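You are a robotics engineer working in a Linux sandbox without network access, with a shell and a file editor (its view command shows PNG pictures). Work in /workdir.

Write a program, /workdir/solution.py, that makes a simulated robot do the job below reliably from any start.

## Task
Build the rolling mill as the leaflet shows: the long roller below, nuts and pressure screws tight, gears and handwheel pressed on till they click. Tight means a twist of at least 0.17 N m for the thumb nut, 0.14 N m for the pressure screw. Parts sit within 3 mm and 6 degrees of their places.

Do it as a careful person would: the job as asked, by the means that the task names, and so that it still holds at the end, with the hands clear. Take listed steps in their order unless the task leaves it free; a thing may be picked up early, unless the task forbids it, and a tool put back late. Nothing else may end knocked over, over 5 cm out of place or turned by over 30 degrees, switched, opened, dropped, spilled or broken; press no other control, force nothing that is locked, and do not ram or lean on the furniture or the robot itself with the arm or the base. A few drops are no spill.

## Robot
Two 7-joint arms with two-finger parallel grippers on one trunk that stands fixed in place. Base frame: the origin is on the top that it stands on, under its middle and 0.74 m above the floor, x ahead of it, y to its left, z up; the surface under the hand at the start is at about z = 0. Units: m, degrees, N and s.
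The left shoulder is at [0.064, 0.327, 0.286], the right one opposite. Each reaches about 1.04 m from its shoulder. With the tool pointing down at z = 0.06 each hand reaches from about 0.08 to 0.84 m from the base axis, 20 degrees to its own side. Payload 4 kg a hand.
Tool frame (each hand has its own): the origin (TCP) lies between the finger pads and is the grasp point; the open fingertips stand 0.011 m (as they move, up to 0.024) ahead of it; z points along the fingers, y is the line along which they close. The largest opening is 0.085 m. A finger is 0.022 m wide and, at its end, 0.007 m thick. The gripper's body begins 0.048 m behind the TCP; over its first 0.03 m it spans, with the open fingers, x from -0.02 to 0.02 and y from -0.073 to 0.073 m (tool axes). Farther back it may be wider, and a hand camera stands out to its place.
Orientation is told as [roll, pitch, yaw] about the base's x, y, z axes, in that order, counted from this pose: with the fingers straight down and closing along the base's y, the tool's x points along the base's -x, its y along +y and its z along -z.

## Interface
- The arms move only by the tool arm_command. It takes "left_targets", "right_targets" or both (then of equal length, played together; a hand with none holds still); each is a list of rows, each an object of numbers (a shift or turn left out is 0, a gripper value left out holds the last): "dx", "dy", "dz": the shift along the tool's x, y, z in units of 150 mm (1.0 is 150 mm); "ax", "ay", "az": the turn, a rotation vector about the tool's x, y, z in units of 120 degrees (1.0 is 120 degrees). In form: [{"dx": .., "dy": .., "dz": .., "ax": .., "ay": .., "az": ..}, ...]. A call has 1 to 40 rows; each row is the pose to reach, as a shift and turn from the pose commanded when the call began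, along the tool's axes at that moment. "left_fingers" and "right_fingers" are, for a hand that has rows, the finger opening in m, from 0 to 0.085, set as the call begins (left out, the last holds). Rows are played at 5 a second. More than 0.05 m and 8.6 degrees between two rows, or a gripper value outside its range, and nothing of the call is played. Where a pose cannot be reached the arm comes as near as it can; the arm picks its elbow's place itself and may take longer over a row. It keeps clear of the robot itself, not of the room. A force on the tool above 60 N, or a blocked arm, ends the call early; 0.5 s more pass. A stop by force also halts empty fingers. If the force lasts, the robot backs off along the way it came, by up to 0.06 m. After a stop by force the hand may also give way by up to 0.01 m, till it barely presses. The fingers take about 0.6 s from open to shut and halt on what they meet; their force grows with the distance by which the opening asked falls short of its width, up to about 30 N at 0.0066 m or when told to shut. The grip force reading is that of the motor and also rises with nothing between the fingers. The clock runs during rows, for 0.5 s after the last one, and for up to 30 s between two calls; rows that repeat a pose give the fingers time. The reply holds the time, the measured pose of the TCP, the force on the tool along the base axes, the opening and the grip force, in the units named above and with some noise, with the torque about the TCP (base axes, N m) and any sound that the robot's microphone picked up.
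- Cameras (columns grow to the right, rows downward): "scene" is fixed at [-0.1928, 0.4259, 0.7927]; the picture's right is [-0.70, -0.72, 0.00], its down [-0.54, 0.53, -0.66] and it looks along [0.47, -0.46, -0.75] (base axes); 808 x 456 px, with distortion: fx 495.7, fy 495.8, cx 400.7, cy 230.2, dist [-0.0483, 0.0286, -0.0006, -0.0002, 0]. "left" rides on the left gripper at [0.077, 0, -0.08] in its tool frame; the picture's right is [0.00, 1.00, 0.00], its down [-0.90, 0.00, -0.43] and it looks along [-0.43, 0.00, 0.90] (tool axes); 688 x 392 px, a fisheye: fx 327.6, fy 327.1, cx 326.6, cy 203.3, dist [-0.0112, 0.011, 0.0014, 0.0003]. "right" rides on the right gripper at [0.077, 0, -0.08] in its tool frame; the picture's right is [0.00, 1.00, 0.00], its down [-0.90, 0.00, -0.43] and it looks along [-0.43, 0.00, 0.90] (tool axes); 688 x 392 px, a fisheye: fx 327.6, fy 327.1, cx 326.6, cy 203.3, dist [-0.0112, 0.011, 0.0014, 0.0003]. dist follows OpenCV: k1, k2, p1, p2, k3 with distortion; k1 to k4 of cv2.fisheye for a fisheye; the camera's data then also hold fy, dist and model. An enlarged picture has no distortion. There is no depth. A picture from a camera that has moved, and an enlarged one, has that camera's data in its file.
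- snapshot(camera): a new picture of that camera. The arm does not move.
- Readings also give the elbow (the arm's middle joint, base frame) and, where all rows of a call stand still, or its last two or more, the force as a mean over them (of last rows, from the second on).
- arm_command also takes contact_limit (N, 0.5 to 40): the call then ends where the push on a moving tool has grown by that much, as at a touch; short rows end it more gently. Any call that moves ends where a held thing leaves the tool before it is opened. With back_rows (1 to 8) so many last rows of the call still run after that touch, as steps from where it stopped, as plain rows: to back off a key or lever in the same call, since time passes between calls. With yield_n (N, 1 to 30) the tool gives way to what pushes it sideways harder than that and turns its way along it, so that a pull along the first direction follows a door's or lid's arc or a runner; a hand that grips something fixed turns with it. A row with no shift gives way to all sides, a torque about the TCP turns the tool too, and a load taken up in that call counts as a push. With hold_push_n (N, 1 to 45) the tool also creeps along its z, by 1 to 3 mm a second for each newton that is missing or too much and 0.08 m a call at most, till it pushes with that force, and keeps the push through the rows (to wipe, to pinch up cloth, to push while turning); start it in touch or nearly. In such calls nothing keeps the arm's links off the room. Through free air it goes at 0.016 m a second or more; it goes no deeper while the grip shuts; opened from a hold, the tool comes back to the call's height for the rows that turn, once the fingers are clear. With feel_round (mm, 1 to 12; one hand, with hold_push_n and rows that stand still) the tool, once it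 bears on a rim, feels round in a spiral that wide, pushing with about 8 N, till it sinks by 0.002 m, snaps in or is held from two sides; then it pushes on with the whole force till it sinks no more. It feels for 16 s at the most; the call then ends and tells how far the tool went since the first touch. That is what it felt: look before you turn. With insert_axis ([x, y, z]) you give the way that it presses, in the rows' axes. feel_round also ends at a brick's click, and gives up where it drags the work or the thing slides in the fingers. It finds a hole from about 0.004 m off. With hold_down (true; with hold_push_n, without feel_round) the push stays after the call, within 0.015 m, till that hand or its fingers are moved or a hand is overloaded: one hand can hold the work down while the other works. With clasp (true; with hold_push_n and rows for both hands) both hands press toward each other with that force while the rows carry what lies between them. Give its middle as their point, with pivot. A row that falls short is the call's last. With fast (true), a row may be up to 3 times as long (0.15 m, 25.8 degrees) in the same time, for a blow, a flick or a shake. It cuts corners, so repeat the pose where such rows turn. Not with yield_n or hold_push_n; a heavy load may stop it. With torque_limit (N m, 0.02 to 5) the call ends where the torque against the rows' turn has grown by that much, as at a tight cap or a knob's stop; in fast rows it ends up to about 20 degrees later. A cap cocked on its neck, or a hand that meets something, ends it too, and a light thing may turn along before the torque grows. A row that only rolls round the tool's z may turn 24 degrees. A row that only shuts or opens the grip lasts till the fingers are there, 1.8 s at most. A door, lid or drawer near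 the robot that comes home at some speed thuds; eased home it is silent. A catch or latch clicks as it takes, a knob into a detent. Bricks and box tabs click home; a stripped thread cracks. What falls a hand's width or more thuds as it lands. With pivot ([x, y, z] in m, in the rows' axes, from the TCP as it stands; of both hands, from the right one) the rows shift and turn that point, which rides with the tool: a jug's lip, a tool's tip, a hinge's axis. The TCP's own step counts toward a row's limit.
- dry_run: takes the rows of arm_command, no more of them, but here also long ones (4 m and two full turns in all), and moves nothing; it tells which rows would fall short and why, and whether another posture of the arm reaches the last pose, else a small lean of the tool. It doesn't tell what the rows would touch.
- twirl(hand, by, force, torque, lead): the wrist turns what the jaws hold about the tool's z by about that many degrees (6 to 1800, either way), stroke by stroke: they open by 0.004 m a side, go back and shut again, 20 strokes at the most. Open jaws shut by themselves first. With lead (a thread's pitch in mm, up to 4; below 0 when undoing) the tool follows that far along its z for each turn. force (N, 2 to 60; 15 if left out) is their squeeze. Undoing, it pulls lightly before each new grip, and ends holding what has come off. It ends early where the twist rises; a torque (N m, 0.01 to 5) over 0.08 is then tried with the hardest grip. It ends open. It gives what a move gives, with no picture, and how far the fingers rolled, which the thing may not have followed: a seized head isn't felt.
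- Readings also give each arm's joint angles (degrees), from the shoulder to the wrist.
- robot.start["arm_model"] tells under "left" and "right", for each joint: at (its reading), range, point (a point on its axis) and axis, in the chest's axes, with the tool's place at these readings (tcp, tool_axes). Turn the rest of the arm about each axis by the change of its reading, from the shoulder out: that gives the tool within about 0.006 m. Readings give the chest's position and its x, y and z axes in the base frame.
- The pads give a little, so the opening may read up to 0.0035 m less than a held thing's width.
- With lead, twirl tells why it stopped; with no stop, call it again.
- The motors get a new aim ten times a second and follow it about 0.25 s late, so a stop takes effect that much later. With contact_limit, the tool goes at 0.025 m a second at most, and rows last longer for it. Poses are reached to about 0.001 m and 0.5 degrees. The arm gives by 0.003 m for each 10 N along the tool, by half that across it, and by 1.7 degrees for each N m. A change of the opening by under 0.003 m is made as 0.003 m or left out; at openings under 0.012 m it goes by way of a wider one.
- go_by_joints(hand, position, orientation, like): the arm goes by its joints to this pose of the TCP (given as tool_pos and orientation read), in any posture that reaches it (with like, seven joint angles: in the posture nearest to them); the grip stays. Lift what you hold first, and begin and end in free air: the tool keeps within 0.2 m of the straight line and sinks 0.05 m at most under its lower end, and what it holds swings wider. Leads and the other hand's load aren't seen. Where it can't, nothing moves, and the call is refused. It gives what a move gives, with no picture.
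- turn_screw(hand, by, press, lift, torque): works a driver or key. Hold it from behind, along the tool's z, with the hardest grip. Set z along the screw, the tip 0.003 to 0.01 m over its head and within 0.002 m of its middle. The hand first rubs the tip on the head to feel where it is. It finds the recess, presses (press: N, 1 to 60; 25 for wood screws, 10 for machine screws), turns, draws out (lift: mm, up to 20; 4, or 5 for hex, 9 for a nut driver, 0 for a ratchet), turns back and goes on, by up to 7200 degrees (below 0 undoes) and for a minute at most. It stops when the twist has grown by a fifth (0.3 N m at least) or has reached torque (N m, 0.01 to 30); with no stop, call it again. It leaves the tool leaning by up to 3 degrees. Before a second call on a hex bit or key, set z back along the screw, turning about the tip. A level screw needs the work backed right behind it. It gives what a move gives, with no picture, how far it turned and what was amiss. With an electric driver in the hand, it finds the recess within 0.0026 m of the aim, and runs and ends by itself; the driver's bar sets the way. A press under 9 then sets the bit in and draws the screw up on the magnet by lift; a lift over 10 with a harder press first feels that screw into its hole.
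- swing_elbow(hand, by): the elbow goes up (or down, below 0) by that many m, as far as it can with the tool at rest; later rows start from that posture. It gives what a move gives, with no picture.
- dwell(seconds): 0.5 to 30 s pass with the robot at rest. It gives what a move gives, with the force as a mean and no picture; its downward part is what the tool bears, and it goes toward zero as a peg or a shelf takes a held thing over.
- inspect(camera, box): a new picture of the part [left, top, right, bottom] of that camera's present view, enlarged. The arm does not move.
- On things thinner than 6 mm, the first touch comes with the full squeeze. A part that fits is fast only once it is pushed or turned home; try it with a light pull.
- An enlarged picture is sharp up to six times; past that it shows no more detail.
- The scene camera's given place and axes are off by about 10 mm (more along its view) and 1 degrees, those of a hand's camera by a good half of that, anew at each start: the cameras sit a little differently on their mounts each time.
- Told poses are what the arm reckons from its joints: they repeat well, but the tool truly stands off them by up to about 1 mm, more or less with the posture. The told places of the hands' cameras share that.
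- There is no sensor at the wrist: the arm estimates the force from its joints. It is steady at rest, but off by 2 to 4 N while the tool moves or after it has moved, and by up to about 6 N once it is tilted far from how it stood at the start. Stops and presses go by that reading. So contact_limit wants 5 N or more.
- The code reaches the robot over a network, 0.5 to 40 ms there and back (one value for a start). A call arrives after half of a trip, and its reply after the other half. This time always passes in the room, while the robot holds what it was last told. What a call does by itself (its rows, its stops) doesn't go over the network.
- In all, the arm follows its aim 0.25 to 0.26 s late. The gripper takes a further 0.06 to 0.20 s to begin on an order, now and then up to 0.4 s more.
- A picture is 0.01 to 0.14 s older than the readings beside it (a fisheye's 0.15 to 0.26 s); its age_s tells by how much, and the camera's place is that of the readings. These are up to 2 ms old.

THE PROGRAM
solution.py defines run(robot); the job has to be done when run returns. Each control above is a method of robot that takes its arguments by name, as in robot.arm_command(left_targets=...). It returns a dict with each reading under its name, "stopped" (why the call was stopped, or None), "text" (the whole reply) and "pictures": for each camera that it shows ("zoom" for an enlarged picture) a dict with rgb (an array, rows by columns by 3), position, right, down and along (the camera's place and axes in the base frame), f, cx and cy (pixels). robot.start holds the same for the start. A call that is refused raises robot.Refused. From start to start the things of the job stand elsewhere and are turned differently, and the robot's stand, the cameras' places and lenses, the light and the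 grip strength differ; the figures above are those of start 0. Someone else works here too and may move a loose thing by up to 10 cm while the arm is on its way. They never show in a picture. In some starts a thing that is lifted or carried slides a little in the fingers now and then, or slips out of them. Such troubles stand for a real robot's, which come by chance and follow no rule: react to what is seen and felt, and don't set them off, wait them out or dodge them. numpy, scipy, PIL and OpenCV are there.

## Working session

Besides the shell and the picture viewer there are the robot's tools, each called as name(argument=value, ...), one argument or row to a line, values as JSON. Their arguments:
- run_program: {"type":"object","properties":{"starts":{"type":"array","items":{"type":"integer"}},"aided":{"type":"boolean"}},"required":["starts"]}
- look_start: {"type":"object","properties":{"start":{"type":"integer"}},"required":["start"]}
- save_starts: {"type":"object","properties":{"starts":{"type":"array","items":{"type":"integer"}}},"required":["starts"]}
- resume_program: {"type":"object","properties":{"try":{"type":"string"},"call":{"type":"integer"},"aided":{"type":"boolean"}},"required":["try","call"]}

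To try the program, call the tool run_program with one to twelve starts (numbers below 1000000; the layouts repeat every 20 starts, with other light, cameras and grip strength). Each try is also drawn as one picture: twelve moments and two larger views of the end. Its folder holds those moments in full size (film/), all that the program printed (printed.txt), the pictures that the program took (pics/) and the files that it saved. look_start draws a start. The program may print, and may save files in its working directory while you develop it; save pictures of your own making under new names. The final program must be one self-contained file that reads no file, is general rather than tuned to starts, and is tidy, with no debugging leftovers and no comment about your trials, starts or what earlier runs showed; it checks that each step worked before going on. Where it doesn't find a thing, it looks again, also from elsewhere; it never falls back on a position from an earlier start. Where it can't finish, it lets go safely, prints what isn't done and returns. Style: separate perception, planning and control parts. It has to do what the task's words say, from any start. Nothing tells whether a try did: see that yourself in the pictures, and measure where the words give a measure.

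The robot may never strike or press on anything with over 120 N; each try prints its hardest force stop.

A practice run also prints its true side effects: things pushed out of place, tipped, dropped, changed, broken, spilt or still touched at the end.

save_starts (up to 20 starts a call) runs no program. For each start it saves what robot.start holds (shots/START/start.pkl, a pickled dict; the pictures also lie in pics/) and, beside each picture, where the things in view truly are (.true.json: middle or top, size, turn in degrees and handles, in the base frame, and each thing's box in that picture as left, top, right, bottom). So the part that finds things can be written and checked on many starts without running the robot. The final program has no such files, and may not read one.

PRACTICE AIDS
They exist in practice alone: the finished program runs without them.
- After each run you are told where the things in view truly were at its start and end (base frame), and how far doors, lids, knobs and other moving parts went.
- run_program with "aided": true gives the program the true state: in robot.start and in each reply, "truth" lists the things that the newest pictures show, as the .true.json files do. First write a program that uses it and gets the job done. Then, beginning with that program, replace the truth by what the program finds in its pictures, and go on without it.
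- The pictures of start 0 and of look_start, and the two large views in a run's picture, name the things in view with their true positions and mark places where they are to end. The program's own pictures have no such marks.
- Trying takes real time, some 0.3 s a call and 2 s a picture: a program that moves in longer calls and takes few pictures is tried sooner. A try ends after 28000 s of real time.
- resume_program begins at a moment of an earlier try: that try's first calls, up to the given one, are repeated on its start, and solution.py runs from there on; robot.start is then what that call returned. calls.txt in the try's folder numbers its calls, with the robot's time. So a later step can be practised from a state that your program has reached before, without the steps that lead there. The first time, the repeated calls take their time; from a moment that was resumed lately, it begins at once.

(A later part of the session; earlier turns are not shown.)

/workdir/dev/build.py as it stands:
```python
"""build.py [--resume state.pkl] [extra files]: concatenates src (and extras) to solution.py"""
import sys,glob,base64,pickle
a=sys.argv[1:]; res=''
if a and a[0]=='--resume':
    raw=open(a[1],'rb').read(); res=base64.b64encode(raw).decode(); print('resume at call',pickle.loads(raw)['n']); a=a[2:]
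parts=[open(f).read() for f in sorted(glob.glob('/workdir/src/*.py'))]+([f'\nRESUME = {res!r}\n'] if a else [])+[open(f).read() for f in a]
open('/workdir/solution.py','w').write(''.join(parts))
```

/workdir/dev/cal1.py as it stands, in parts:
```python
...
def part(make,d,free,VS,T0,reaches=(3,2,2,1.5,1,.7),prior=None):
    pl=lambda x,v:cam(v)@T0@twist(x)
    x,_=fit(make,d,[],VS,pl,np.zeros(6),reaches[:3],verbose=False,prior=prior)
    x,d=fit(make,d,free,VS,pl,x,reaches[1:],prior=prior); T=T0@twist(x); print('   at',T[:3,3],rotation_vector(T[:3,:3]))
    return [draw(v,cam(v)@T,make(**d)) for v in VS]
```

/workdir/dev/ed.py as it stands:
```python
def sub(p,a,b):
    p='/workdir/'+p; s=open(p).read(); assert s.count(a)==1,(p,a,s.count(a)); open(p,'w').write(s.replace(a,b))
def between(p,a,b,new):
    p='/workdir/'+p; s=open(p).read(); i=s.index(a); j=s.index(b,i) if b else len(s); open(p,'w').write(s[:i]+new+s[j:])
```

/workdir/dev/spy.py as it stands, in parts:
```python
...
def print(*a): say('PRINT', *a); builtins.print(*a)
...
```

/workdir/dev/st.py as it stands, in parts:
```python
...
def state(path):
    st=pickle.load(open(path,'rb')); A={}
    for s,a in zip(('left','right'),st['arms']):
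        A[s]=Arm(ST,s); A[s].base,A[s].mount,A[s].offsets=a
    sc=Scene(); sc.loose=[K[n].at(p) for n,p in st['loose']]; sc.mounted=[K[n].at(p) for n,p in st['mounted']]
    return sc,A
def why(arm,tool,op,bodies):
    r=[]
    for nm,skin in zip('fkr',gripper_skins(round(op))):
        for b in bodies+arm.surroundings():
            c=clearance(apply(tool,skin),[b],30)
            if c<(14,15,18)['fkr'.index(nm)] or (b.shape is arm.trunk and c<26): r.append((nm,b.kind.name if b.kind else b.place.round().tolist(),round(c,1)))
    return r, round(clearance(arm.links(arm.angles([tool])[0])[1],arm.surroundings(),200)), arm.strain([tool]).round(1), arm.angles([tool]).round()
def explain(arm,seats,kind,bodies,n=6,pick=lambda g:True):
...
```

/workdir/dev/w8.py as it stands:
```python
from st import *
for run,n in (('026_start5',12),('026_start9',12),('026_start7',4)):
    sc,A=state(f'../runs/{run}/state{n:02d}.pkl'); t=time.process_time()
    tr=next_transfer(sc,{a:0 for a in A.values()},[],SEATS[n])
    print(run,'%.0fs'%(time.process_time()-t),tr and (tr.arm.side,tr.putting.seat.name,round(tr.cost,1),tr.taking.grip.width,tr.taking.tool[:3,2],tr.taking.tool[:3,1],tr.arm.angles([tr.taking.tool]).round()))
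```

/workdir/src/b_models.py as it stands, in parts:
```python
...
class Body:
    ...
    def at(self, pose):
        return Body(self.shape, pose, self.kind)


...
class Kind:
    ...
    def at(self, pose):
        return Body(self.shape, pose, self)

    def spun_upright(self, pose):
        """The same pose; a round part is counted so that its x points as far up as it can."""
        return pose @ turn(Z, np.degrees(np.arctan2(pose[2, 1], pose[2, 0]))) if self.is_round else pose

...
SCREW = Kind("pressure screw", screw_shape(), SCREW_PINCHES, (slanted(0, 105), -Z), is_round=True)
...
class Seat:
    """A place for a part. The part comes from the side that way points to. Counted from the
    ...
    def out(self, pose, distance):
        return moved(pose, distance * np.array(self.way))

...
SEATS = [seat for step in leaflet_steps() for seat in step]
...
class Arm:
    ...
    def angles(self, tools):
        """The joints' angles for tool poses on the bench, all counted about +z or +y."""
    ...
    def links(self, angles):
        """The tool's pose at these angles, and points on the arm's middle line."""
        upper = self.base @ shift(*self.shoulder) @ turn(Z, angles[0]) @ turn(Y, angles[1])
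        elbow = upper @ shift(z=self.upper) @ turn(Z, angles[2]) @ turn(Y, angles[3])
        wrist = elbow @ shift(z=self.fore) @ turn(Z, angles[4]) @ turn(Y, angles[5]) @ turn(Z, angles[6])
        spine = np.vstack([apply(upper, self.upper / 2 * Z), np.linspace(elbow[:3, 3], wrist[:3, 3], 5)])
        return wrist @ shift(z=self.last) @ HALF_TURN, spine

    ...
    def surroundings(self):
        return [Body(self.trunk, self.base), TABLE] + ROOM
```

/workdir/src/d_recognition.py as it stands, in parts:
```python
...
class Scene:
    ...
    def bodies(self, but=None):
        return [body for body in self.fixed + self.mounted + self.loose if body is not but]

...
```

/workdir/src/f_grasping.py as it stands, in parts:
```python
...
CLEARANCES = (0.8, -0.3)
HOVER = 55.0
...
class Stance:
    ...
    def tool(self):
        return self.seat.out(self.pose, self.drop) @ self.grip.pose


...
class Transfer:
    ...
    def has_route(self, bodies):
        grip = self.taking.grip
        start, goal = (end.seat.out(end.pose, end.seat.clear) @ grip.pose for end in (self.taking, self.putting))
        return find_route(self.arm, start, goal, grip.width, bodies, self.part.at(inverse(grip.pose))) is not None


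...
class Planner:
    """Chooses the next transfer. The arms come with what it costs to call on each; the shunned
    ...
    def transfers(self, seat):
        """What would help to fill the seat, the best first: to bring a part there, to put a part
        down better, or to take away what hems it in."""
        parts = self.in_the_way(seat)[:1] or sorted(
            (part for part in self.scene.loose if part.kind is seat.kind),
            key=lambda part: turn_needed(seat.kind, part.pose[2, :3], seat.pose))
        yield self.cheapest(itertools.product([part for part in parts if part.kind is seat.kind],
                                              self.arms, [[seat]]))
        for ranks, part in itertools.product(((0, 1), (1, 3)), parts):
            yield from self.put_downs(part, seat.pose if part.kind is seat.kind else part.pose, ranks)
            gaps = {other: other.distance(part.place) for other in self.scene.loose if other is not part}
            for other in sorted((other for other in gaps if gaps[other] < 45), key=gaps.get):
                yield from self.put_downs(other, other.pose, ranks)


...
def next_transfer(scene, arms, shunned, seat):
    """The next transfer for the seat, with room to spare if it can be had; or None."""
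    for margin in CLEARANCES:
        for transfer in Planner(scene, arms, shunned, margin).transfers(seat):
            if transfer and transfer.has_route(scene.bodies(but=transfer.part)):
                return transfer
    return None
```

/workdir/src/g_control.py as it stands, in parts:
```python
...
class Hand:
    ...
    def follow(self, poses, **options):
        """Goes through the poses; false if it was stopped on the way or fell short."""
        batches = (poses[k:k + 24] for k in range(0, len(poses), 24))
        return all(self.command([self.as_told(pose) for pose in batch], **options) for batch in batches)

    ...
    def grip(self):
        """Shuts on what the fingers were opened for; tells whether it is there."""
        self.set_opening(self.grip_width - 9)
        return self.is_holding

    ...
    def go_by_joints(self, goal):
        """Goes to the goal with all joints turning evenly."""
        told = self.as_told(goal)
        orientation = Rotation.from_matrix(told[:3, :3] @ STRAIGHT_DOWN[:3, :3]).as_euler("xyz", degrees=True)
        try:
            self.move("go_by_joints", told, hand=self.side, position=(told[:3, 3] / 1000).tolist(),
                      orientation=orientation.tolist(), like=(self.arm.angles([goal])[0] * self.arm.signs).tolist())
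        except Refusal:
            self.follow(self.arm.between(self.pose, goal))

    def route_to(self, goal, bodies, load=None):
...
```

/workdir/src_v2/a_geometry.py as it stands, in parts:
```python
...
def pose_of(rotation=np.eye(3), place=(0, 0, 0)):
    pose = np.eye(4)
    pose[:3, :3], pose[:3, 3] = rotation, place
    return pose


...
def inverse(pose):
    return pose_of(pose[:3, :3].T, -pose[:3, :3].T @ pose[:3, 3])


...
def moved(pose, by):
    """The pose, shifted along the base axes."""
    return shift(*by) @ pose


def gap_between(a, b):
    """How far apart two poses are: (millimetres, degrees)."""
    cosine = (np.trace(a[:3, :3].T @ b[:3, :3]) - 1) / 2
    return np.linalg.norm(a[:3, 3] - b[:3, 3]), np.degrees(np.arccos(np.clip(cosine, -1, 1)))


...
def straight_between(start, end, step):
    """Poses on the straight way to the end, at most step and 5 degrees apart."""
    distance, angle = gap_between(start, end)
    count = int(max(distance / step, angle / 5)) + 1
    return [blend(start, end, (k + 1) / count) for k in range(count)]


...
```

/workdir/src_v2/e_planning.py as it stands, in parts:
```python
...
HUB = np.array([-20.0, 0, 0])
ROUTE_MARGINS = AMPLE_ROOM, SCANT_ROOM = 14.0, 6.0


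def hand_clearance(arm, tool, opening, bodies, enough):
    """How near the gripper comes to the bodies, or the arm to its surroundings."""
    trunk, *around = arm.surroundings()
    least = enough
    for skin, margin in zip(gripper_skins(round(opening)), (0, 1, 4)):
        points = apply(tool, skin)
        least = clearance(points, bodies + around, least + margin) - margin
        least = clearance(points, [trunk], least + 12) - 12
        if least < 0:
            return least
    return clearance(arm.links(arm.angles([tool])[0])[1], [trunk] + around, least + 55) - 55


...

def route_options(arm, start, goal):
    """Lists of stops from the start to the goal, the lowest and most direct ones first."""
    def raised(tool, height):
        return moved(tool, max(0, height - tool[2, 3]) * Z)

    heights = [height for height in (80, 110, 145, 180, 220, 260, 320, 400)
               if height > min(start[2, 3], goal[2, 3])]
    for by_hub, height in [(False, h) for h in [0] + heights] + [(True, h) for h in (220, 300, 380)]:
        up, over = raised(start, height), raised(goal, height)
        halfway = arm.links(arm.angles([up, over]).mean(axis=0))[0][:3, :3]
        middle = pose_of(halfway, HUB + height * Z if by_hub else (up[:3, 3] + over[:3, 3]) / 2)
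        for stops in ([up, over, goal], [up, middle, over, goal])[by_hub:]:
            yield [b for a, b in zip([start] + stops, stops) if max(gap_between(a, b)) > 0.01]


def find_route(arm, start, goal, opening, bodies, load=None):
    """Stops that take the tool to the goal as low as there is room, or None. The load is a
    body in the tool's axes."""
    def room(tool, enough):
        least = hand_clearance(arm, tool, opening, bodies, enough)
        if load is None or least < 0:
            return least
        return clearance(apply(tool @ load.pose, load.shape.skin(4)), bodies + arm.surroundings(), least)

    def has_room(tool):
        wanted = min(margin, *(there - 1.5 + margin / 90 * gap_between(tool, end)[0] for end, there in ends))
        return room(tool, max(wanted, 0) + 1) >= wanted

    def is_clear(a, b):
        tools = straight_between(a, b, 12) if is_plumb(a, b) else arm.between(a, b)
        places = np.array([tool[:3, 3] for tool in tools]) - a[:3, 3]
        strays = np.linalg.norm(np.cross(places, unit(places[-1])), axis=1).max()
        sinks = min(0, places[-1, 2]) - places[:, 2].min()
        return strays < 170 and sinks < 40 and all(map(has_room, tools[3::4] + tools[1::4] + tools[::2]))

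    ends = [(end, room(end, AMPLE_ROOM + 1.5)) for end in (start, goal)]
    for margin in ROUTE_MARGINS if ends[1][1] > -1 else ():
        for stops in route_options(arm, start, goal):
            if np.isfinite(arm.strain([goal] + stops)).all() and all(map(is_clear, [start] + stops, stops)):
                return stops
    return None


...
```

```bash
cd /workdir/dev && cat > w12.py <<'E'
from st import *
sc,A=state('../runs/026_start5/state12.pkl'); part=[b for b in sc.loose if b.kind is SCREW][0]
arm=A['right']; lying = Seat("old place", part.kind, part.kind.spun_upright(part.pose), HOVER, 10)
explain(arm,[lying],SCREW,sc.bodies(but=part),24,lambda g:g.cost>=8 and g.width==30)
for m in CLEARANCES:
  for tr in Planner(sc,{a:0 for a in A.values()},[],m).transfers(SEATS[12]):
    print(m,tr and (tr.arm.side,tr.putting.seat.name,round(tr.cost,1),tr.taking.grip.width,tr.taking.tool[:3,2],tr.has_route(sc.bodies(but=part))))
E
OMP_NUM_THREADS=1 python w12.py | cut -c1-220
```

```text
  c4.2 z [ 0.12  0.7  -0.71] y [-0.99  0.17  0.  ] grip [-16.75   0.    40.17] (np.float64(0.0), (37.5, [('k', 'trunk', 10.6)]))
  c4.2 z [ 0.12  0.7  -0.71] y [-0.99  0.17  0.  ] grip [-16.75   0.    40.17] (np.float64(0.0), (37.5, [('k', 'trunk', 10.6)]))
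  c4.4 z [ 0.12  0.7  -0.71] y [-0.99  0.17  0.  ] grip [-10.75   0.    40.17] (np.float64(0.0), (37.5, [('k', 'trunk', 6.8)]))
  c4.4 z [ 0.12  0.7  -0.71] y [-0.99  0.17  0.  ] grip [-10.75   0.    40.17] (np.float64(0.0), (37.5, [('k', 'trunk', 6.8)]))
  c4.5 z [-0.01  0.72 -0.69] y [-0.94  0.23  0.25] grip [-10.75   0.    40.17] (np.float64(0.0), (37.5, [('k', 'trunk', 11.5)]))
  c4.5 z [-0.01  0.72 -0.69] y [-0.94  0.23  0.25] grip [-10.75   0.    40.17] (np.float64(0.0), (37.5, [('k', 'trunk', 11.5)]))
  c4.6 z [ 0.12  0.7  -0.71] y [-0.99  0.17  0.  ] grip [-4.75  0.   40.17] (np.float64(0.0), (37.5, [('f', 'trunk', 12.7), ('k', 'trunk', 3.1)]))
  c4.6 z [ 0.12  0.7  -0.71] y [-0.99  0.17  0.  ] grip [-4.75  0.   40.17] (np.float64(0.0), (37.5, [('f', 'trunk', 12.7), ('k', 'trunk', 3.1)]))
  c4.6 z [-0.01  0.72 -0.69] y [-0.94  0.23  0.25] grip [-4.75  0.   40.17] (np.float64(0.0), (37.5, [('k', 'trunk', 9.4)]))
  c4.6 z [-0.01  0.72 -0.69] y [-0.94  0.23  0.25] grip [-4.75  0.   40.17] (np.float64(0.0), (37.5, [('k', 'trunk', 9.4)]))
  c4.9 z [-0.14 -0.85 -0.5 ] y [ 0.99 -0.17 -0.  ] grip [9.2  0.   8.35] (np.float64(0.0), (37.5, [('f', 'trunk', 10.5), ('k', 'trunk', -13.1), ('r', [0.0, 0.0, 0.0], 0.6), ('r', [-108.0, -90.0, 12.0], 3.4), ('r', [0.0, 
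  c4.9 z [-0.14 -0.85 -0.5 ] y [ 0.99 -0.17  0.  ] grip [9.2  0.   8.35] (np.float64(0.0), (37.5, [('f', 'trunk', 10.5), ('k', 'trunk', -13.1), ('r', [0.0, 0.0, 0.0], 0.6), ('r', [-108.0, -90.0, 12.0], 3.4), ('r', [0.0, 
  c5.1 z [-0.14 -0.85 -0.5 ] y [ 0.99 -0.17  0.  ] grip [15.2   0.    8.35] (np.float64(0.0), (37.5, [('f', 'trunk', 10.5), ('k', 'trunk', -15.1), ('r', [0.0, 0.0, 0.0], 0.6), ('r', [0.0, 0.0, 0.0], -17.9)]))
  c5.1 z [-0.14 -0.85 -0.5 ] y [ 0.99 -0.17 -0.  ] grip [15.2   0.    8.35] (np.float64(0.0), (37.5, [('f', 'trunk', 10.5), ('k', 'trunk', -15.1), ('r', [0.0, 0.0, 0.0], 0.6), ('r', [0.0, 0.0, 0.0], -17.9)]))
  c5.1 z [-0.55 -0.38 -0.74] y [-0.83  0.27  0.48] grip [-26.77   0.    17.99] (np.float64(0.0), (37.5, [('k', 'handwheel', 0.2)]))
  c5.1 z [-0.55 -0.38 -0.74] y [-0.83  0.27  0.48] grip [-26.77   0.    17.99] (np.float64(0.0), (37.5, [('k', 'handwheel', 0.2)]))
  c5.1 z [-0.14 -0.85 -0.5 ] y [ 0.99 -0.17 -0.  ] grip [15.2   0.    6.35] (np.float64(0.0), (37.5, [('f', 'trunk', 10.5), ('k', 'trunk', -16.1), ('r', [0.0, 0.0, 0.0], 1.5), ('r', [0.0, 0.0, 0.0], -18.9)]))
  c5.1 z [-0.14 -0.85 -0.5 ] y [ 0.99 -0.17  0.  ] grip [15.2   0.    6.35] (np.float64(0.0), (37.5, [('f', 'trunk', 10.5), ('k', 'trunk', -16.1), ('r', [0.0, 0.0, 0.0], 1.5), ('r', [0.0, 0.0, 0.0], -18.9)]))
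  c5.2 z [-0.14 -0.85 -0.5 ] y [ 0.99 -0.17  0.  ] grip [21.2   0.    8.35] (np.float64(0.0), (37.5, [('f', 'trunk', 10.5), ('k', 'trunk', -16.8), ('r', [0.0, 0.0, 0.0], 0.9), ('r', [0.0, 0.0, 0.0], -12.7)]))
  c5.2 z [-0.14 -0.85 -0.5 ] y [ 0.99 -0.17 -0.  ] grip [21.2   0.    8.35] (np.float64(0.0), (37.5, [('f', 'trunk', 10.5), ('k', 'trunk', -16.8), ('r', [0.0, 0.0, 0.0], 0.9), ('r', [0.0, 0.0, 0.0], -12.7)]))
  c5.2 z [-0.38  0.36 -0.85] y [-0.83  0.27  0.48] grip [-12.62   0.    32.3 ] (np.float64(0.0), (37.5, [('k', 'handwheel', -3.8)]))
  c5.2 z [-0.38  0.36 -0.85] y [ 0.83 -0.27 -0.48] grip [12.62  0.   32.3 ] (np.float64(0.0), (37.5, [('k', 'handwheel', -3.8)]))
  c5.2 z [-0.38  0.36 -0.85] y [-0.83  0.27  0.48] grip [-12.62   0.    32.3 ] (np.float64(0.0), (37.5, [('k', 'handwheel', -3.8)]))
  c5.2 z [-0.38  0.36 -0.85] y [ 0.83 -0.27 -0.48] grip [12.62  0.   32.3 ] (np.float64(0.0), (37.5, [('k', 'handwheel', -3.8)]))
0.8 None
0.8 None
0.8 None
-0.3 None
-0.3 (np.float64(-1.0), 'cup', np.float64(11.5), 30, array([-0.01,  0.72, -0.69]), False)
-0.3 (np.float64(-1.0), 'free place', np.float64(12.3), 30, array([-0.01,  0.72, -0.69]), False)
```

```bash
cd /workdir/dev && python - <<'E'
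from ed import *
sub('src/e_planning.py','''ROUTE_MARGINS = AMPLE_ROOM, SCANT_ROOM = 14.0, 6.0


def hand_clearance(arm, tool, opening, bodies, enough):
    """How near the gripper comes to the bodies, or the arm to its surroundings."""
''','''AMPLE_ROOM, SCANT_ROOM = 14.0, 6.0
BERTH = 11.0


def hand_clearance(arm, tool, opening, bodies, enough, berth=BERTH):
    """How near the gripper comes to the bodies, or the arm to its surroundings. The robot counts
    as wider by the berth, since it won't come closer to itself."""
''')
sub('src/e_planning.py','''least + 12) - 12''','''least + berth) - berth''')
sub('src/e_planning.py','''hand_clearance(arm, tool, opening, bodies, enough)
        if load''','''hand_clearance(arm, tool, opening, bodies, enough, berth)
        if load''')
sub('src/e_planning.py','''    ends = [(end, room(end, AMPLE_ROOM + 1.5)) for end in (start, goal)]
    for margin in ROUTE_MARGINS if ends[1][1] > -1 else ():
        for stops in route_options(arm, start, goal):
''','''    for margin, berth in ((AMPLE_ROOM, BERTH), (SCANT_ROOM, BERTH - SCANT_ROOM - 1)):
        ends = [(end, room(end, margin + 1.5)) for end in (start, goal)]
        for stops in route_options(arm, start, goal) if ends[1][1] > -1 else ():
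''')
sub('src/f_grasping.py','gaps[other] < 45','gaps[other] < 80')
E
OMP_NUM_THREADS=1 python w12.py | tail -9| cut -c1-220; OMP_NUM_THREADS=1 python w8.py
```

```text
  c5.2 z [-0.38  0.36 -0.85] y [ 0.83 -0.27 -0.48] grip [12.62  0.   32.3 ] (np.float64(0.0), (37.5, [('k', 'handwheel', -3.8)]))
0.8 None
0.8 None
0.8 (np.float64(-1.0), 'free place', np.float64(10.5), 75, array([-0.  ,  0.71, -0.7 ]), True)
0.8 None
-0.3 None
-0.3 (np.float64(-1.0), 'cup', np.float64(11.5), 30, array([-0.01,  0.72, -0.69]), False)
-0.3 (np.float64(-1.0), 'free place', np.float64(10.4), 75, array([-0.  ,  0.71, -0.7 ]), True)
-0.3 (np.float64(-1.0), 'free place', np.float64(12.3), 30, array([-0.01,  0.72, -0.69]), False)
026_start5 46s None
026_start9 7s (np.float64(1.0), 'free place', np.float64(14.5), 14, array([-0.16, -0.32, -0.93]), array([ 0.93,  0.26, -0.25]), array([[ -80.,   46.,    0.,   99.,  -36.,   21., -155.]]))
026_start7 5s (np.float64(1.0), 'free place', np.float64(10.8), 33.6, array([-0.11,  0.64, -0.76]), array([-0.57, -0.66, -0.48]), array([[-55.,  44.,   0., 141.,  28.,  36., -51.]]))
```

```bash
cd /workdir/dev && cat > w12.py <<'E'
from st import *
sc,A=state('../runs/026_start5/state12.pkl')
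for m in CLEARANCES[1:]:
  for tr in Planner(sc,{a:0 for a in A.values()},[],m).transfers(SEATS[12]):
    if not tr: continue
    B=sc.bodies(but=tr.part); print(m,(tr.part.kind.name,tr.arm.side,tr.putting.seat.name,round(tr.cost,1),tr.taking.grip.width,tr.taking.tool[:3,2],tr.has_route(B)))
    grip=tr.taking.grip; arm=tr.arm
    start, goal = (end.seat.out(end.pose, end.seat.clear) @ grip.pose for end in (tr.taking, tr.putting))
    for t in (start,goal): print('   ',t[:3,3],t[:3,2],t[:3,1],why(arm,t,grip.width,B))
    for h in (30,60,100,150,200): print('     up',h,why(arm,moved(start,h*Z),grip.width,B))
E
OMP_NUM_THREADS=1 python w12.py | sed 's/np.float64//g' | cut -c1-250
```

```text
-0.3 ('pressure screw', (-1.0), 'cup', (11.5), 30, array([-0.01,  0.72, -0.69]), False)
    [-179.71 -283.17   84.41] [-0.01  0.72 -0.69] [-0.94  0.23  0.25] ([('f', [-327.0, 97.0, -0.0], (19.2)), ('k', [-327.0, 97.0, -0.0], (9.8))], 73, array([1.5]), array([[-72.,  39.,   0., 137.,  16.,  50.,  22.]]))
    [-114.71   34.91  111.44] [ 0.35 -0.35 -0.87] [-0.71 -0.71  0.  ] ([], 73, array([0.7]), array([[ 84.,  31.,   0., 118., -28.,  55., 150.]]))
     up 30 ([('f', [-327.0, 97.0, -0.0], (19.2)), ('k', [-327.0, 97.0, -0.0], (9.8))], 73, array([1.4]), array([[-72.,  33.,   0., 136.,  15.,  56.,  24.]]))
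     up 60 ([('f', [-327.0, 97.0, -0.0], (19.3)), ('k', [-327.0, 97.0, -0.0], (5.2))], 73, array([1.2]), array([[-72.,  28.,   0., 135.,  14.,  63.,  26.]]))
     up 100 ([('f', [-327.0, 97.0, -0.0], (19.3)), ('k', [-327.0, 97.0, -0.0], (4.8))], 73, array([0.8]), array([[-72.,  21.,   0., 133.,  13.,  72.,  28.]]))
     up 150 ([('f', [-327.0, 97.0, -0.0], (14.3)), ('k', [-327.0, 97.0, -0.0], (4.8))], 73, array([0.3]), array([[-72.,  13.,   0., 129.,  12.,  83.,  31.]]))
     up 200 ([('f', [-327.0, 97.0, -0.0], (14.3)), ('k', [-327.0, 97.0, -0.0], (4.8))], 73, array([0.]), array([[-72.,   7.,   0., 124.,  12.,  94.,  33.]]))
-0.3 ('handwheel', (-1.0), 'free place', (10.4), 75, array([-0.  ,  0.71, -0.7 ]), False)
    [ -78.8  -300.68  112.29] [-0.    0.71 -0.7 ] [-1.   -0.01 -0.  ] ([], 59, array([0.1]), array([[-57.,  36.,   0., 126.,  26.,  61.,  11.]]))
    [-72.45 177.98  65.81] [-0.68  0.18 -0.71] [0.26 0.97 0.  ] ([], 110, array([0.4]), array([[  41.,   54.,    0.,   87.,   38.,   72., -147.]]))
     up 30 ([], 59, array([0.1]), array([[-57.,  31.,   0., 125.,  25.,  67.,  14.]]))
     up 60 ([], 59, array([0.]), array([[-57.,  26.,   0., 124.,  24.,  72.,  16.]]))
     up 100 ([], 59, array([0.]), array([[-57.,  21.,   0., 121.,  23.,  79.,  20.]]))
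     up 150 ([], 59, array([0.]), array([[-57.,  15.,   0., 117.,  23.,  88.,  24.]]))
     up 200 ([], 59, array([0.]), array([[-57.,  11.,   0., 112.,  23.,  97.,  27.]]))
-0.3 ('pressure screw', (-1.0), 'free place', (12.3), 30, array([-0.01,  0.72, -0.69]), False)
    [-179.71 -283.17   84.41] [-0.01  0.72 -0.69] [-0.94  0.23  0.25] ([('f', [-327.0, 97.0, -0.0], (19.2)), ('k', [-327.0, 97.0, -0.0], (9.8))], 73, array([1.5]), array([[-72.,  39.,   0., 137.,  16.,  50.,  22.]]))
    [-60.   194.59  81.84] [-0.   -0.71 -0.71] [ 1. -0.  0.] ([], 142, array([1.4]), array([[ 72.,  69.,   0.,  46., -13., 108., -17.]]))
     up 30 ([('f', [-327.0, 97.0, -0.0], (19.2)), ('k', [-327.0, 97.0, -0.0], (9.8))], 73, array([1.4]), array([[-72.,  33.,   0., 136.,  15.,  56.,  24.]]))
     up 60 ([('f', [-327.0, 97.0, -0.0], (19.3)), ('k', [-327.0, 97.0, -0.0], (5.2))], 73, array([1.2]), array([[-72.,  28.,   0., 135.,  14.,  63.,  26.]]))
     up 100 ([('f', [-327.0, 97.0, -0.0], (19.3)), ('k', [-327.0, 97.0, -0.0], (4.8))], 73, array([0.8]), array([[-72.,  21.,   0., 133.,  13.,  72.,  28.]]))
     up 150 ([('f', [-327.0, 97.0, -0.0], (14.3)), ('k', [-327.0, 97.0, -0.0], (4.8))], 73, array([0.3]), array([[-72.,  13.,   0., 129.,  12.,  83.,  31.]]))
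     up 200 ([('f', [-327.0, 97.0, -0.0], (14.3)), ('k', [-327.0, 97.0, -0.0], (4.8))], 73, array([0.]), array([[-72.,   7.,   0., 124.,  12.,  94.,  33.]]))
```

```bash
cd /workdir/dev && python - <<'E'
from ed import *
between('src/e_planning.py','def route_options','def find_route','''def route_options(arm, start, goal):
    """Lists of stops from the start to the goal: the lowest ones first, then those by the hub."""
    def raised(tool, height):
        return moved(tool, max(0, height - tool[2, 3]) * Z)

    def distinct(*stops):
        return [b for a, b in zip((start,) + stops, stops) if max(gap_between(a, b)) > 0.01]

    yield distinct(goal)
    for height in (80, 110, 145, 180, 220, 260, 320, 400):
        if height > min(start[2, 3], goal[2, 3]):
            yield distinct(raised(start, height), raised(goal, height), goal)
    for rises, sinks, height in itertools.product((1, 0), (1, 0), (220, 300, 380)):
        up, over = raised(start, rises * height), raised(goal, sinks * height)
        halfway = arm.links(arm.angles([up, over]).mean(axis=0))[0][:3, :3]
        yield distinct(up, pose_of(halfway, HUB + height * Z), over, goal)


''')
sub('src/e_planning.py','''AMPLE_ROOM, SCANT_ROOM = 14.0, 6.0
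BERTH = 11.0


def hand_clearance(arm, tool, opening, bodies, enough, berth=BERTH):''','''ROUTE_MARGINS = AMPLE_ROOM, SCANT_ROOM = 14.0, 6.0
BERTH = 11.0


def hand_clearance(arm, tool, opening, bodies, enough):''')
sub('src/e_planning.py','''least + berth) - berth
        if least < 0:''','''least + BERTH) - BERTH
        if least < -1:''')
sub('src/e_planning.py','''bodies, enough, berth)
        if load is None or least < 0:''','''bodies, enough)
        if load is None or least < -1:''')
sub('src/e_planning.py','''    for margin, berth in ((AMPLE_ROOM, BERTH), (SCANT_ROOM, BERTH - SCANT_ROOM - 1)):
        ends = [(end, room(end, margin + 1.5)) for end in (start, goal)]
        for stops in route_options(arm, start, goal) if ends[1][1] > -1 else ():
''','''    ends = [(end, room(end, AMPLE_ROOM + 1.5)) for end in (start, goal)]
    for margin in ROUTE_MARGINS if ends[1][1] > -1 else ():
        for stops in route_options(arm, start, goal):
''')
E
OMP_NUM_THREADS=1 python w12.py | sed 's/np.float64//g' | grep -v "  up" | cut -c1-250; OMP_NUM_THREADS=1 python w8.py
```

```text
-0.3 ('handwheel', (-1.0), 'free place', (10.4), 75, array([-0.  ,  0.71, -0.7 ]), True)
    [ -78.8  -300.68  112.29] [-0.    0.71 -0.7 ] [-1.   -0.01 -0.  ] ([], 59, array([0.1]), array([[-57.,  36.,   0., 126.,  26.,  61.,  11.]]))
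    [-72.45 177.98  65.81] [-0.68  0.18 -0.71] [0.26 0.97 0.  ] ([], 110, array([0.4]), array([[  41.,   54.,    0.,   87.,   38.,   72., -147.]]))
026_start5 18s (np.float64(-1.0), 'free place', np.float64(10.5), 75, array([-0.  ,  0.71, -0.7 ]), array([-1.  , -0.01,  0.  ]), array([[-57.,  46.,   0., 126.,  29.,  52.,   5.]]))
026_start9 7s (np.float64(1.0), 'free place', np.float64(14.5), 14, array([-0.16, -0.32, -0.93]), array([ 0.93,  0.26, -0.25]), array([[ -80.,   46.,    0.,   99.,  -36.,   21., -155.]]))
026_start7 5s (np.float64(1.0), 'free place', np.float64(10.8), 33.6, array([-0.11,  0.64, -0.76]), array([-0.57, -0.66, -0.48]), array([[-55.,  44.,   0., 141.,  28.,  36., -51.]]))
```

```bash
cd /workdir && python dev/build.py --resume runs/026_start5/state12.pkl dev/spy.py; cat dev/spy.py | head -70
```

```text
resume at call 584


# ---- development harness ----
import pickle as _pk, time as _tm, base64 as _b64, traceback as _tb, sys as _sys
np.set_printoptions(precision=2, suppress=True, linewidth=200)
_log = None; _n = [0]; _job = [None]
def say(*a):
    global _log
    if _log is None: _log = open('log.txt', 'w')
    builtins.print(*a, file=_log, flush=True)
def _show(p): return f"{p[:3,3]}{rotation_vector(p[:3,:3]).round(1)}"
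_KINDS = {st.kind.name: st.kind for st in SEATS}
_call = Link.call
def _spy_call(self, control, **kw):
    try: r = _call(self, control, **kw)
    except Trouble as e: say('REFUSED', e); raise
    _n[0] += 1; job = _job[0]
    side = kw.get('hand') or kw.get('camera') or ('left' if 'left_targets' in kw else 'right')
    h = job.left if side == 'left' else job.right
    if control == 'inspect' or (control == 'arm_command' and len(kw[side + '_targets']) == 1 and len(kw) == 1): return r
    who = []; f = _sys._getframe(1)
    while f and len(who) < 3:
        if f.f_code.co_name not in ('follow', 'move', 'command', '_spy_fill', 'fill', 'carry_out', 'take_route', 'slide', 'wrapped', '<genexpr>', '<listcomp>'): who.append(f.f_code.co_name)
        f = f.f_back
    opts = {k: (round(v, 4) if isinstance(v, float) else v) for k, v in kw.items() if not k.endswith('targets') and k not in ('hand', 'position', 'orientation', 'like', 'insert_axis')}
    extra = [l for l in r['text'].split('\n') if not l.startswith(('time_s', 'left_', 'right_', 'chest')) and 'joints allow a turn' not in l]
    say(f"  #{_n[0]} {r['time_s']:.0f}s {side[0].upper()} {'<'.join(who)} {opts or ''} at {h.pose[:3,3]} F{h.reading('ft_force').round(0)} o{h.opening:.1f}" + (f" j7 {h.reading('joint angles')[6]}" if control == 'twirl' or 'screw_tight' in who or 'withdraw' in who and h.grip_width in (24.4, 30) else ''), ('STOP ' + str(r['stopped'])) if r['stopped'] else '', ' / '.join(x for x in extra if x.strip() and x != r['stopped'])[:600])
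    return r
Link.call = _spy_call
def _draw(view, bodies, others, name):
    im = view.rgb[:, :, ::-1].copy()
    for b in bodies:
        o = Outline(view, b, [x for x in others if x is not b])
        for u in view.project(apply(b.pose, o.points)): cv2.circle(im, tuple(int(a) for a in u * 16), 14, (255, 255, 0), -1, cv2.LINE_AA, 4)
    cv2.imwrite(f'v{_n[0]:04d}_{name}.jpg', im)
def _wrap(name, after):
    inner = globals()[name]
    def wrapped(*a, **k):
        t = _tm.process_time(); r = inner(*a, **k); after(r, _tm.process_time() - t, *a, **k); return r
    globals()[name] = wrapped
def _a(r, t, load, view, others):
    say('in hand', load.kind.name, 'share %.2f' % r[1], 'change', (r[0].place - load.place), rotation_vector(r[0].pose[:3, :3] @ load.pose[:3, :3].T))
    b = r[0].at(view.tool @ r[0].pose); _draw(view, [b, FRAME], others + [b], 'hand')
_wrap('seen_in_hand', _a)
_wrap('mill_shift', lambda r, t, view, others: say('mill shift', _show(r)))
def _a(r, t, body, views, others):
    say('followed', body.kind.name, len(views), None if r is None else ('%.2f' % agreement(r, views, others), r.place - body.place, rotation_vector(r.pose[:3, :3] @ body.pose[:3, :3].T)))
    if len(views) <= 2:
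        for k, v in enumerate(views): _draw(v, [r or body], others, f'follow{k}')
_wrap('followed', _a)
def _a(tr, t, scene, arms, shunned, seat):
    say('PLAN', seat.name, '%.0fs' % t, None if tr is None else '-> %s c%.1f w%d lean %d/%d drop %g from %s grip %s' % (tr.putting.seat.name, tr.cost, tr.taking.grip.width, angle_between(tr.taking.tool[:3, 2], -Z), angle_between(tr.putting.tool[:3, 2], -Z), tr.putting.drop, tr.part.place.round(), inverse(tr.taking.grip.pose)[:3, 3]))
_wrap('next_transfer', _a)
_wrap('find_bench', lambda r, t, v: say('bench', _show(r[0]), r[1]))
_wrap('calibrate', lambda r, t, arm, views: say('calibrated', r, len(views), _show(inverse(arm.base))))
_wrap('find_parts', lambda r, t, views, missing, known, h: say('found %.0fs' % t, len(views), 'views; of', {k.name: v for k, v in missing.items()}, [(b.kind.name[:7], b.place.round().tolist(), round(angle_between(b.pose[:3, 2], Z)), round(float(agreement(b, views_of(b, views, known), known)), 2)) for b in r]))
def _save(job):
    link = job.left.link
    st = dict(n=_n[0], arms=[(h.arm.base, h.arm.mount, h.arm.offsets) for h in job.hands], hand=job.hand.side, cmd={h.side: h.commanded for h in job.hands}, lens=[({k: (v if k != 'rgb' else v.shape) for k, v in h.lens.items()}, h.camera) for h in job.hands],
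              start={k: v for k, v in link.robot.start.items() if k in ('arm_model', 'chest position')},
              loose=[(b.kind.name, b.pose) for b in job.scene.loose], mounted=[(b.kind.name, b.pose) for b in job.scene.mounted])
    _pk.dump(st, open(f'state{len(st["mounted"]):02d}.pkl', 'wb')); say('CHECKPOINT', len(st['mounted']), 'call', _n[0], 'cpu %.0f' % _tm.process_time(), _tm.strftime('%H:%M:%S'))
_fill = fill
def fill(crew, seat):
    if SEATS.index(seat) < len(crew.scene.mounted): return
    _save(crew); return _fill(crew, seat)
_init = Crew.__init__
def _spy_init(self, robot):
    _job[0] = self
    if not RESUME: return _init(self, robot)
```

resume_program(
  try="026_start5",
  call=584,
)

```text
start 5: the program ran to its end; ended at 2528 s after 271 calls; force stops 0; side effects: none; picture: runs/029_start5/film.png
truly, at the start (base frame, m): short bearing block middle [0.117, 0.042, 0.007], turned -109.0 degrees; tall bearing block middle [0.231, 0.006, 0.027], turned -93.0 degrees; short bearing block middle [0.23, 0.172, 0.019], turned -90.0 degrees; short bearing block middle [0.372, 0.223, 0.019], turned 83.0 degrees; tall bearing block middle [0.428, 0.206, 0.027], turned 17.0 degrees; short bearing block middle [0.292, 0.172, 0.019], turned -90.0 degrees; long roller middle [0.38, 0.108, 0.027], turned 180.0 degrees; short roller middle [0.4, -0.304, 0.027], turned 180.0 degrees; top bridge middle [0.323, -0.298, 0.027], turned -90.0 degrees; brass gear middle [0.245, -0.274, 0.027], turned 180.0 degrees; black gear middle [0.245, -0.329, 0.027], turned 180.0 degrees; handwheel middle [0.245, -0.39, 0.05], turned -180.0 degrees; thumb nut middle [0.169, -0.059, 0.008], turned 53.0 degrees; pressure screw middle [0.148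, -0.346, 0.011], turned 81.0 degrees; thumb nut middle [0.166, -0.256, 0.008], turned -74.0 degrees; pressure screw middle [0.195, -0.116, 0.02], turned -165.0 degrees
truly, at the end (base frame, m): short bearing block middle [0.325, -0.054, 0.053], turned -90.0 degrees; tall bearing block middle [0.325, -0.054, 0.075], turned -90.0 degrees; short bearing block middle [0.325, -0.054, 0.098], turned -90.0 degrees; short bearing block middle [0.325, -0.139, 0.053], turned 90.0 degrees; tall bearing block middle [0.325, -0.139, 0.075], turned 90.0 degrees; short bearing block middle [0.325, -0.139, 0.098], turned -90.0 degrees; long roller middle [0.325, -0.11, 0.06], turned -180.0 degrees; short roller middle [0.325, -0.102, 0.09], turned -180.0 degrees; top bridge middle [0.325, -0.097, 0.115], turned -90.0 degrees; brass gear middle [0.325, -0.156, 0.06], turned 71.0 degrees; black gear middle [0.325, -0.156, 0.09], turned 180.0 degrees; handwheel middle [0.326, -0.171, 0.06], turned 180.0 degrees; thumb nut middle [0.348, -0.139, 0.126], turned -168.0 degrees; pressure screw middle [0.325, -0.055, 0.133], turned -116.0 degrees; thumb nut middle [0.302, -0.055, 0.126], turned -158.0 degrees; pressure screw middle [0.325, -0.139, 0.133], turned -145.0 degrees
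Trouble: arm_command was refused: row 1 steps farther than a row can; nothing moved.
The rolling mill is built.
```

```bash
cd /workdir && grep -n -B12 -A8 REFUSED runs/029_start5/log.txt | cut -c1-210; grep PLAN runs/029_start5/log.txt
```

```text
166-  #779 2383s L travel<park<call_on  at [  -0.27 -109.98  259.99] F[ 0.  1. -1.] o37.6  
167-  #780 2387s L go_by_joints<travel<park  at [326.89 429.16 603.4 ] F[-6.  2.  2.] o37.6  
168-  #781 2395s R go_by_joints<look_at<look_along  at [-23.87 180.47 219.98] F[ 1. -0. -1.] o37.6  
169-  #782 2396s R look_at<look_along<look_closely  at [-23.34 180.42 112.01] F[ 1. -1.  1.] o37.6  
170-  #785 2399s R set_opening<open_for<look_closely {'right_fingers': 0.0825} at [-24.14 180.32 112.31] F[ 1. -1. -1.] o83.2  
171-  #786 2401s R go_by_joints<travel<look_closely  at [-78.12 180.42  86.6 ] F[ 0. -4. -1.] o83.2  
172-followed handwheel 2 ('0.59', array([0.57, 0.01, 2.17]), array([-0., -0., -0.]))
173-  #789 2405s R ease<pick_up<run {'contact_limit': 6.0} at [-77.91 179.98  55.99] F[-0. -2. -1.] o83.2  
174-  #790 2407s R ease<pick_up<run {'contact_limit': 6.0} at [-78.21 180.21  33.58] F[-1. -2.  0.] o83.2  
175-  #791 2409s R set_opening<grip<pick_up {'right_fingers': 0.066} at [-78.11 180.21  33.68] F[-1. -1.  1.] o75.9  
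176-  #792 2412s R ease<back_out<pick_up {'contact_limit': 13.0} at [-77.92 179.52  89.  ] F[ 0. -2. -3.] o75.9  
177-  #793 2414s R travel<put<run  at [-77.96 180.07 220.33] F[-0. -3. -2.] o75.9  
178:REFUSED go_by_joints was refused: it found no way there; nothing moved
179:REFUSED arm_command was refused: row 1 steps farther than a row can; nothing moved
180-PRINT Trouble: arm_command was refused: row 1 steps farther than a row can; nothing moved.
181-  #794 2416s R go_by_joints<travel<put  at [-78.82 179.82  86.4 ] F[ 0. -2. -2.] o75.9  
182-in hand handwheel share 0.69 change [-0.77  0.13  0.96] [0.03 4.92 0.03]
183-mill shift [0. 0. 0.][0. 0. 0.]
184-  #797 2419s R ease<put<put_back {'contact_limit': 6.0} at [-79.65 180.5   47.66] F[ 0. -2. -1.] o75.9  
185-in hand handwheel share 0.70 change [ 0.04  0.01 -0.04] [-0.01 -0.43 -0.  ]
186-mill shift [0. 0. 0.][0. 0. 0.]
187-  #800 2423s R ease<feed<put {'contact_limit': 6.0} at [-79.74 180.22  34.25] F[ 0. -2.  3.] o75.9  
PLAN pressure screw 19s -> free place c10.5 w75 lean 45/45 drop 4 from [ -79. -293.   50.] grip [-8.5   0.    4.55]
PLAN pressure screw 9s -> free place c17.3 w30 lean 33/15 drop 1 from [-176. -249.   10.] grip [-27.5    0.    23.55]
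PLAN pressure screw 2s -> cup c4.7 w30 lean 45/29 drop 1 from [  56. -281.   22.] grip [-10.75   0.    35.17]
PLAN pressure screw 1s -> pressure screw c0.0 w30 lean 0/0 drop 0 from [-109.   28.   40.] grip [-0.    0.   38.05]
PLAN brass gear 7s -> brass gear c6.9 w30 lean 14/14 drop 0 from [ -80. -176.   27.] grip [ 8.5   0.   20.05]
PLAN black gear 7s -> black gear c7.1 w30 lean 15/14 drop 0 from [ -79. -231.   27.] grip [-8.5   0.   20.05]
PLAN handwheel 10s -> handwheel c10.4 w75 lean 45/46 drop 0 from [-80. 180.  18.] grip [-8.5   0.   11.05]
PLAN handwheel 11s -> handwheel c10.7 w75 lean 45/46 drop 0 from [-80. 180.  18.] grip [ 8.5   0.   11.05]
```

```bash
cd /workdir && sed -n '188,230p' runs/029_start5/log.txt | cut -c1-170; cd dev; cat > w13.py <<'E'
from st import *
sc,A=state('../runs/029_start5/state15.pkl')
tr=next_transfer(sc,{A['left']:0,A['right']:.5},[],SEATS[15]); grip=tr.taking.grip
start, goal = (end.seat.out(end.pose, end.seat.clear) @ grip.pose for end in (tr.taking, tr.putting))
r=find_route(tr.arm,start,goal,75,sc.bodies(but=tr.part),tr.part.at(inverse(grip.pose)))
for t in [start]+r: print(t[:3,3],t[:3,2],tr.arm.angles([t]).round())
for t in tr.arm.between(r[0],r[1])[::3]: print('  ',t[:3,3],t[:3,2],why(tr.arm,t,75,[])[:2])
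E
OMP_NUM_THREADS=1 python w13.py
```

```text
  #801 2425s R set_opening<open_for<release {'right_fingers': 0.0825} at [-79.54 180.23  32.85] F[ 1. -2.  0.] o82.7  
  #802 2428s R ease<back_out<withdraw {'contact_limit': 13.0} at [-79.55 180.01  97.38] F[ 0. -3. -2.] o83.2  
  #803 2431s R go_by_joints<look_at<look_along  at [-114.57  180.91  258.03] F[ 0.  0. -2.] o82.7  
  #806 2435s R go_by_joints<look_at<look_along  at [ -9.55  59.08 215.09] F[-0. -1. -1.] o82.7  
  #809 2440s R go_by_joints<look_at<look_along  at [ -6.41 208.72 247.05] F[ 0. -3. -2.] o82.7  
found 4s 3 views; of {'handwheel': 1} [('handwhe', [-80.0, 180.0, 20.0], 180, 0.64)]
PLAN handwheel 11s -> handwheel c10.7 w75 lean 45/46 drop 0 from [-80. 180.  18.] grip [ 8.5   0.   11.05]
  #812 2459s R go_by_joints<look_at<look_along  at [-92.62 150.02 121.93] F[ 1. -1. -0.] o82.7  
  #815 2461s R set_opening<open_for<look_closely {'right_fingers': 0.0825} at [-92.52 150.12 121.93] F[ 1. -0. -0.] o82.7  
  #817 2466s R go_by_joints<travel<look_closely  at [-77.94 179.46 144.33] F[ 0. -3. -2.] o82.7  
  #818 2468s R travel<look_closely<run  at [-78.52 179.67  86.31] F[ 0. -2. -0.] o82.7  
followed handwheel 2 ('0.64', array([ 0.09, -0.1 ,  1.81]), array([0., 0., 0.]))
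  #821 2471s R ease<pick_up<run {'contact_limit': 6.0} at [-78.62 179.92  55.6 ] F[ 2. -3.  0.] o82.7  
  #822 2474s R ease<pick_up<run {'contact_limit': 6.0} at [-78.61 179.76  33.09] F[ 1. -2. -0.] o82.7  
  #823 2475s R set_opening<grip<pick_up {'right_fingers': 0.066} at [-78.41 179.76  33.39] F[ 1. -2.  0.] o75.9  
  #824 2478s R ease<back_out<pick_up {'contact_limit': 13.0} at [-78.42 179.26  88.21] F[-0. -2. -4.] o75.9  
  #825 2480s R travel<put<run  at [-78.77 178.8  220.04] F[ 1. -2. -3.] o75.9  
  #826 2490s R go_by_joints<travel<put  at [   0.35 -117.67  220.52] F[ 1. -1. -3.] o75.9  
  #827 2492s R travel<put<run  at [   0.07 -117.61   60.66] F[-0. -1. -1.] o75.9  
in hand handwheel share 0.54 change [ 0.7  -0.03 -0.45] [-0.02 -0.02  0.02]
mill shift [-0.05  0.09 -0.03][0. 0. 0.]
  #830 2494s R ease<put<run {'contact_limit': 6.0} at [  -0.16 -108.28   60.56] F[ 0. -2. -2.] o75.9  
in hand handwheel share 0.57 change [-0.27  0.11  0.51] [-0.03 -0.24  0.03]
mill shift [-0.14  0.11 -0.02][ 0.  0. -0.]
  #833 2497s R ease<feed<put {'contact_limit': 6.0} at [   0.11 -100.36   60.37] F[ 1. -2. -0.] o75.9 STOP stopped in row 9 (right hand): the force on the tool changed by
  #834 2499s R ease<feed<put {'contact_limit': 6.0} at [  0.4  -99.96  60.77] F[ 1. -3. -1.] o75.9 STOP stopped in row 4 (right hand): the force on the tool changed by as
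  #835 2501s R feel_for_hole<feed<put {'hold_push_n': 8, 'feel_round': 3} at [  0.55 -88.93  61.19] F[ 1. -3. -1.] o75.9 STOP stopped in row 5 (right hand): it sank and b
  #836 2502s R ease<feed<put {'contact_limit': 6.0} at [  0.55 -88.93  61.19] F[ 1. -3. -1.] o75.9  
  #837 2503s R push_till_click<put<run  at [  0.45 -88.83  61.19] F[ 1. -7. -0.] o75.9  
  #838 2504s R push_till_click<put<run  at [  0.65 -88.73  61.19] F[ -1. -12.   0.] o75.9  
  #839 2505s R push_till_click<put<run  at [  0.75 -88.63  61.29] F[ -1. -16.   1.] o75.9  
  #840 2506s R push_till_click<put<run  at [  0.95 -88.42  61.29] F[ -2. -19.   1.] o75.9  
  #841 2507s R push_till_click<put<run  at [  0.94 -86.52  61.29] F[ -2. -19.  -0.] o75.9  
  #842 2508s R push_till_click<put<run  at [  0.93 -84.81  61.39] F[ -2. -20.   1.] o75.7  
  #843 2508s R push_till_click<put<run  at [  1.13 -82.91  61.09] F[ -2. -21.   1.] o75.7  
  #844 2510s R push_till_click<put<run  at [  1.32 -81.4   61.19] F[ -3. -22.   2.] o75.7  
  #845 2510s R push_till_click<put<run  at [  1.22 -79.89  61.19] F[ -3. -22.  -0.] o75.7  
  #846 2511s R push_till_click<put<run  at [  1.41 -77.79  61.  ] F[ -3. -22.   2.] o75.7  
  #847 2512s R push_till_click<put<run  at [  1.41 -77.49  61.  ] F[ -4. -26.   2.] o75.7  
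  #848 2513s R push_till_click<put<run  at [  1.   -76.18  61.1 ] F[ -4. -28.   3.] o75.7  heard: snap
  #849 2514s R push_till_click<put<run  at [  0.8  -76.29  61.  ] F[ 3. -2. -0.] o75.7  
  #850 2516s R set_opening<open_for<release {'right_fingers': 0.0825} at [  0.2 -76.   61.1] F[ 1. -2. -1.] o82.5  
  #851 2518s R ease<back_out<withdraw {'contact_limit': 13.0} at [   1.3  -127.84   61.35] F[ 0. -1. -1.] o82.5  
[-78.23 179.8   86.82] [-0.66  0.24 -0.71] [[  40.   50.    0.   92.   41.   70. -145.]]
[-78.23 179.8  220.  ] [-0.66  0.24 -0.71] [[  40.   38.    0.   87.   38.   83. -134.]]
[   0.47 -117.62  220.  ] [-0.18  0.71 -0.68] [[-18.  20.   0. 122.  40.  72.  54.]]
[   0.47 -117.62   61.15] [-0.18  0.71 -0.68] [[-18.  45.   0. 128.  52.  51.  29.]]
   [-67.81 168.59 220.34] [-0.66  0.27 -0.71] ([], 136)
   [-40.28 133.64 221.18] [-0.63  0.34 -0.7 ] ([], 137)
   [-18.42  97.42 221.79] [-0.59  0.41 -0.7 ] ([], 137)
   [ -2.14  60.79 222.17] [-0.54  0.47 -0.7 ] ([], 138)
   [  8.75  24.6  222.31] [-0.49  0.53 -0.69] ([], 139)
   [ 14.56 -10.38 222.22] [-0.43  0.58 -0.69] ([], 140)
   [ 15.73 -43.42 221.91] [-0.37  0.62 -0.69] ([], 141)
   [ 12.79 -73.9  221.37] [-0.3   0.66 -0.69] ([], 142)
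   [   6.36 -101.29  220.62] [-0.23  0.69 -0.68] ([], 144)
```

```bash
cd /workdir/dev && python - <<'E'
from ed import *
sub('src/g_control.py','''            self.follow(self.arm.between(self.pose, goal))
''','''            legs = itertools.pairwise([self.pose] + self.arm.between(self.pose, goal))
            self.follow([pose for start, end in legs for pose in straight_between(start, end, 25)])
''')
E
cd .. && python dev/build.py dev/spy.py
```

```text
(no output)
```

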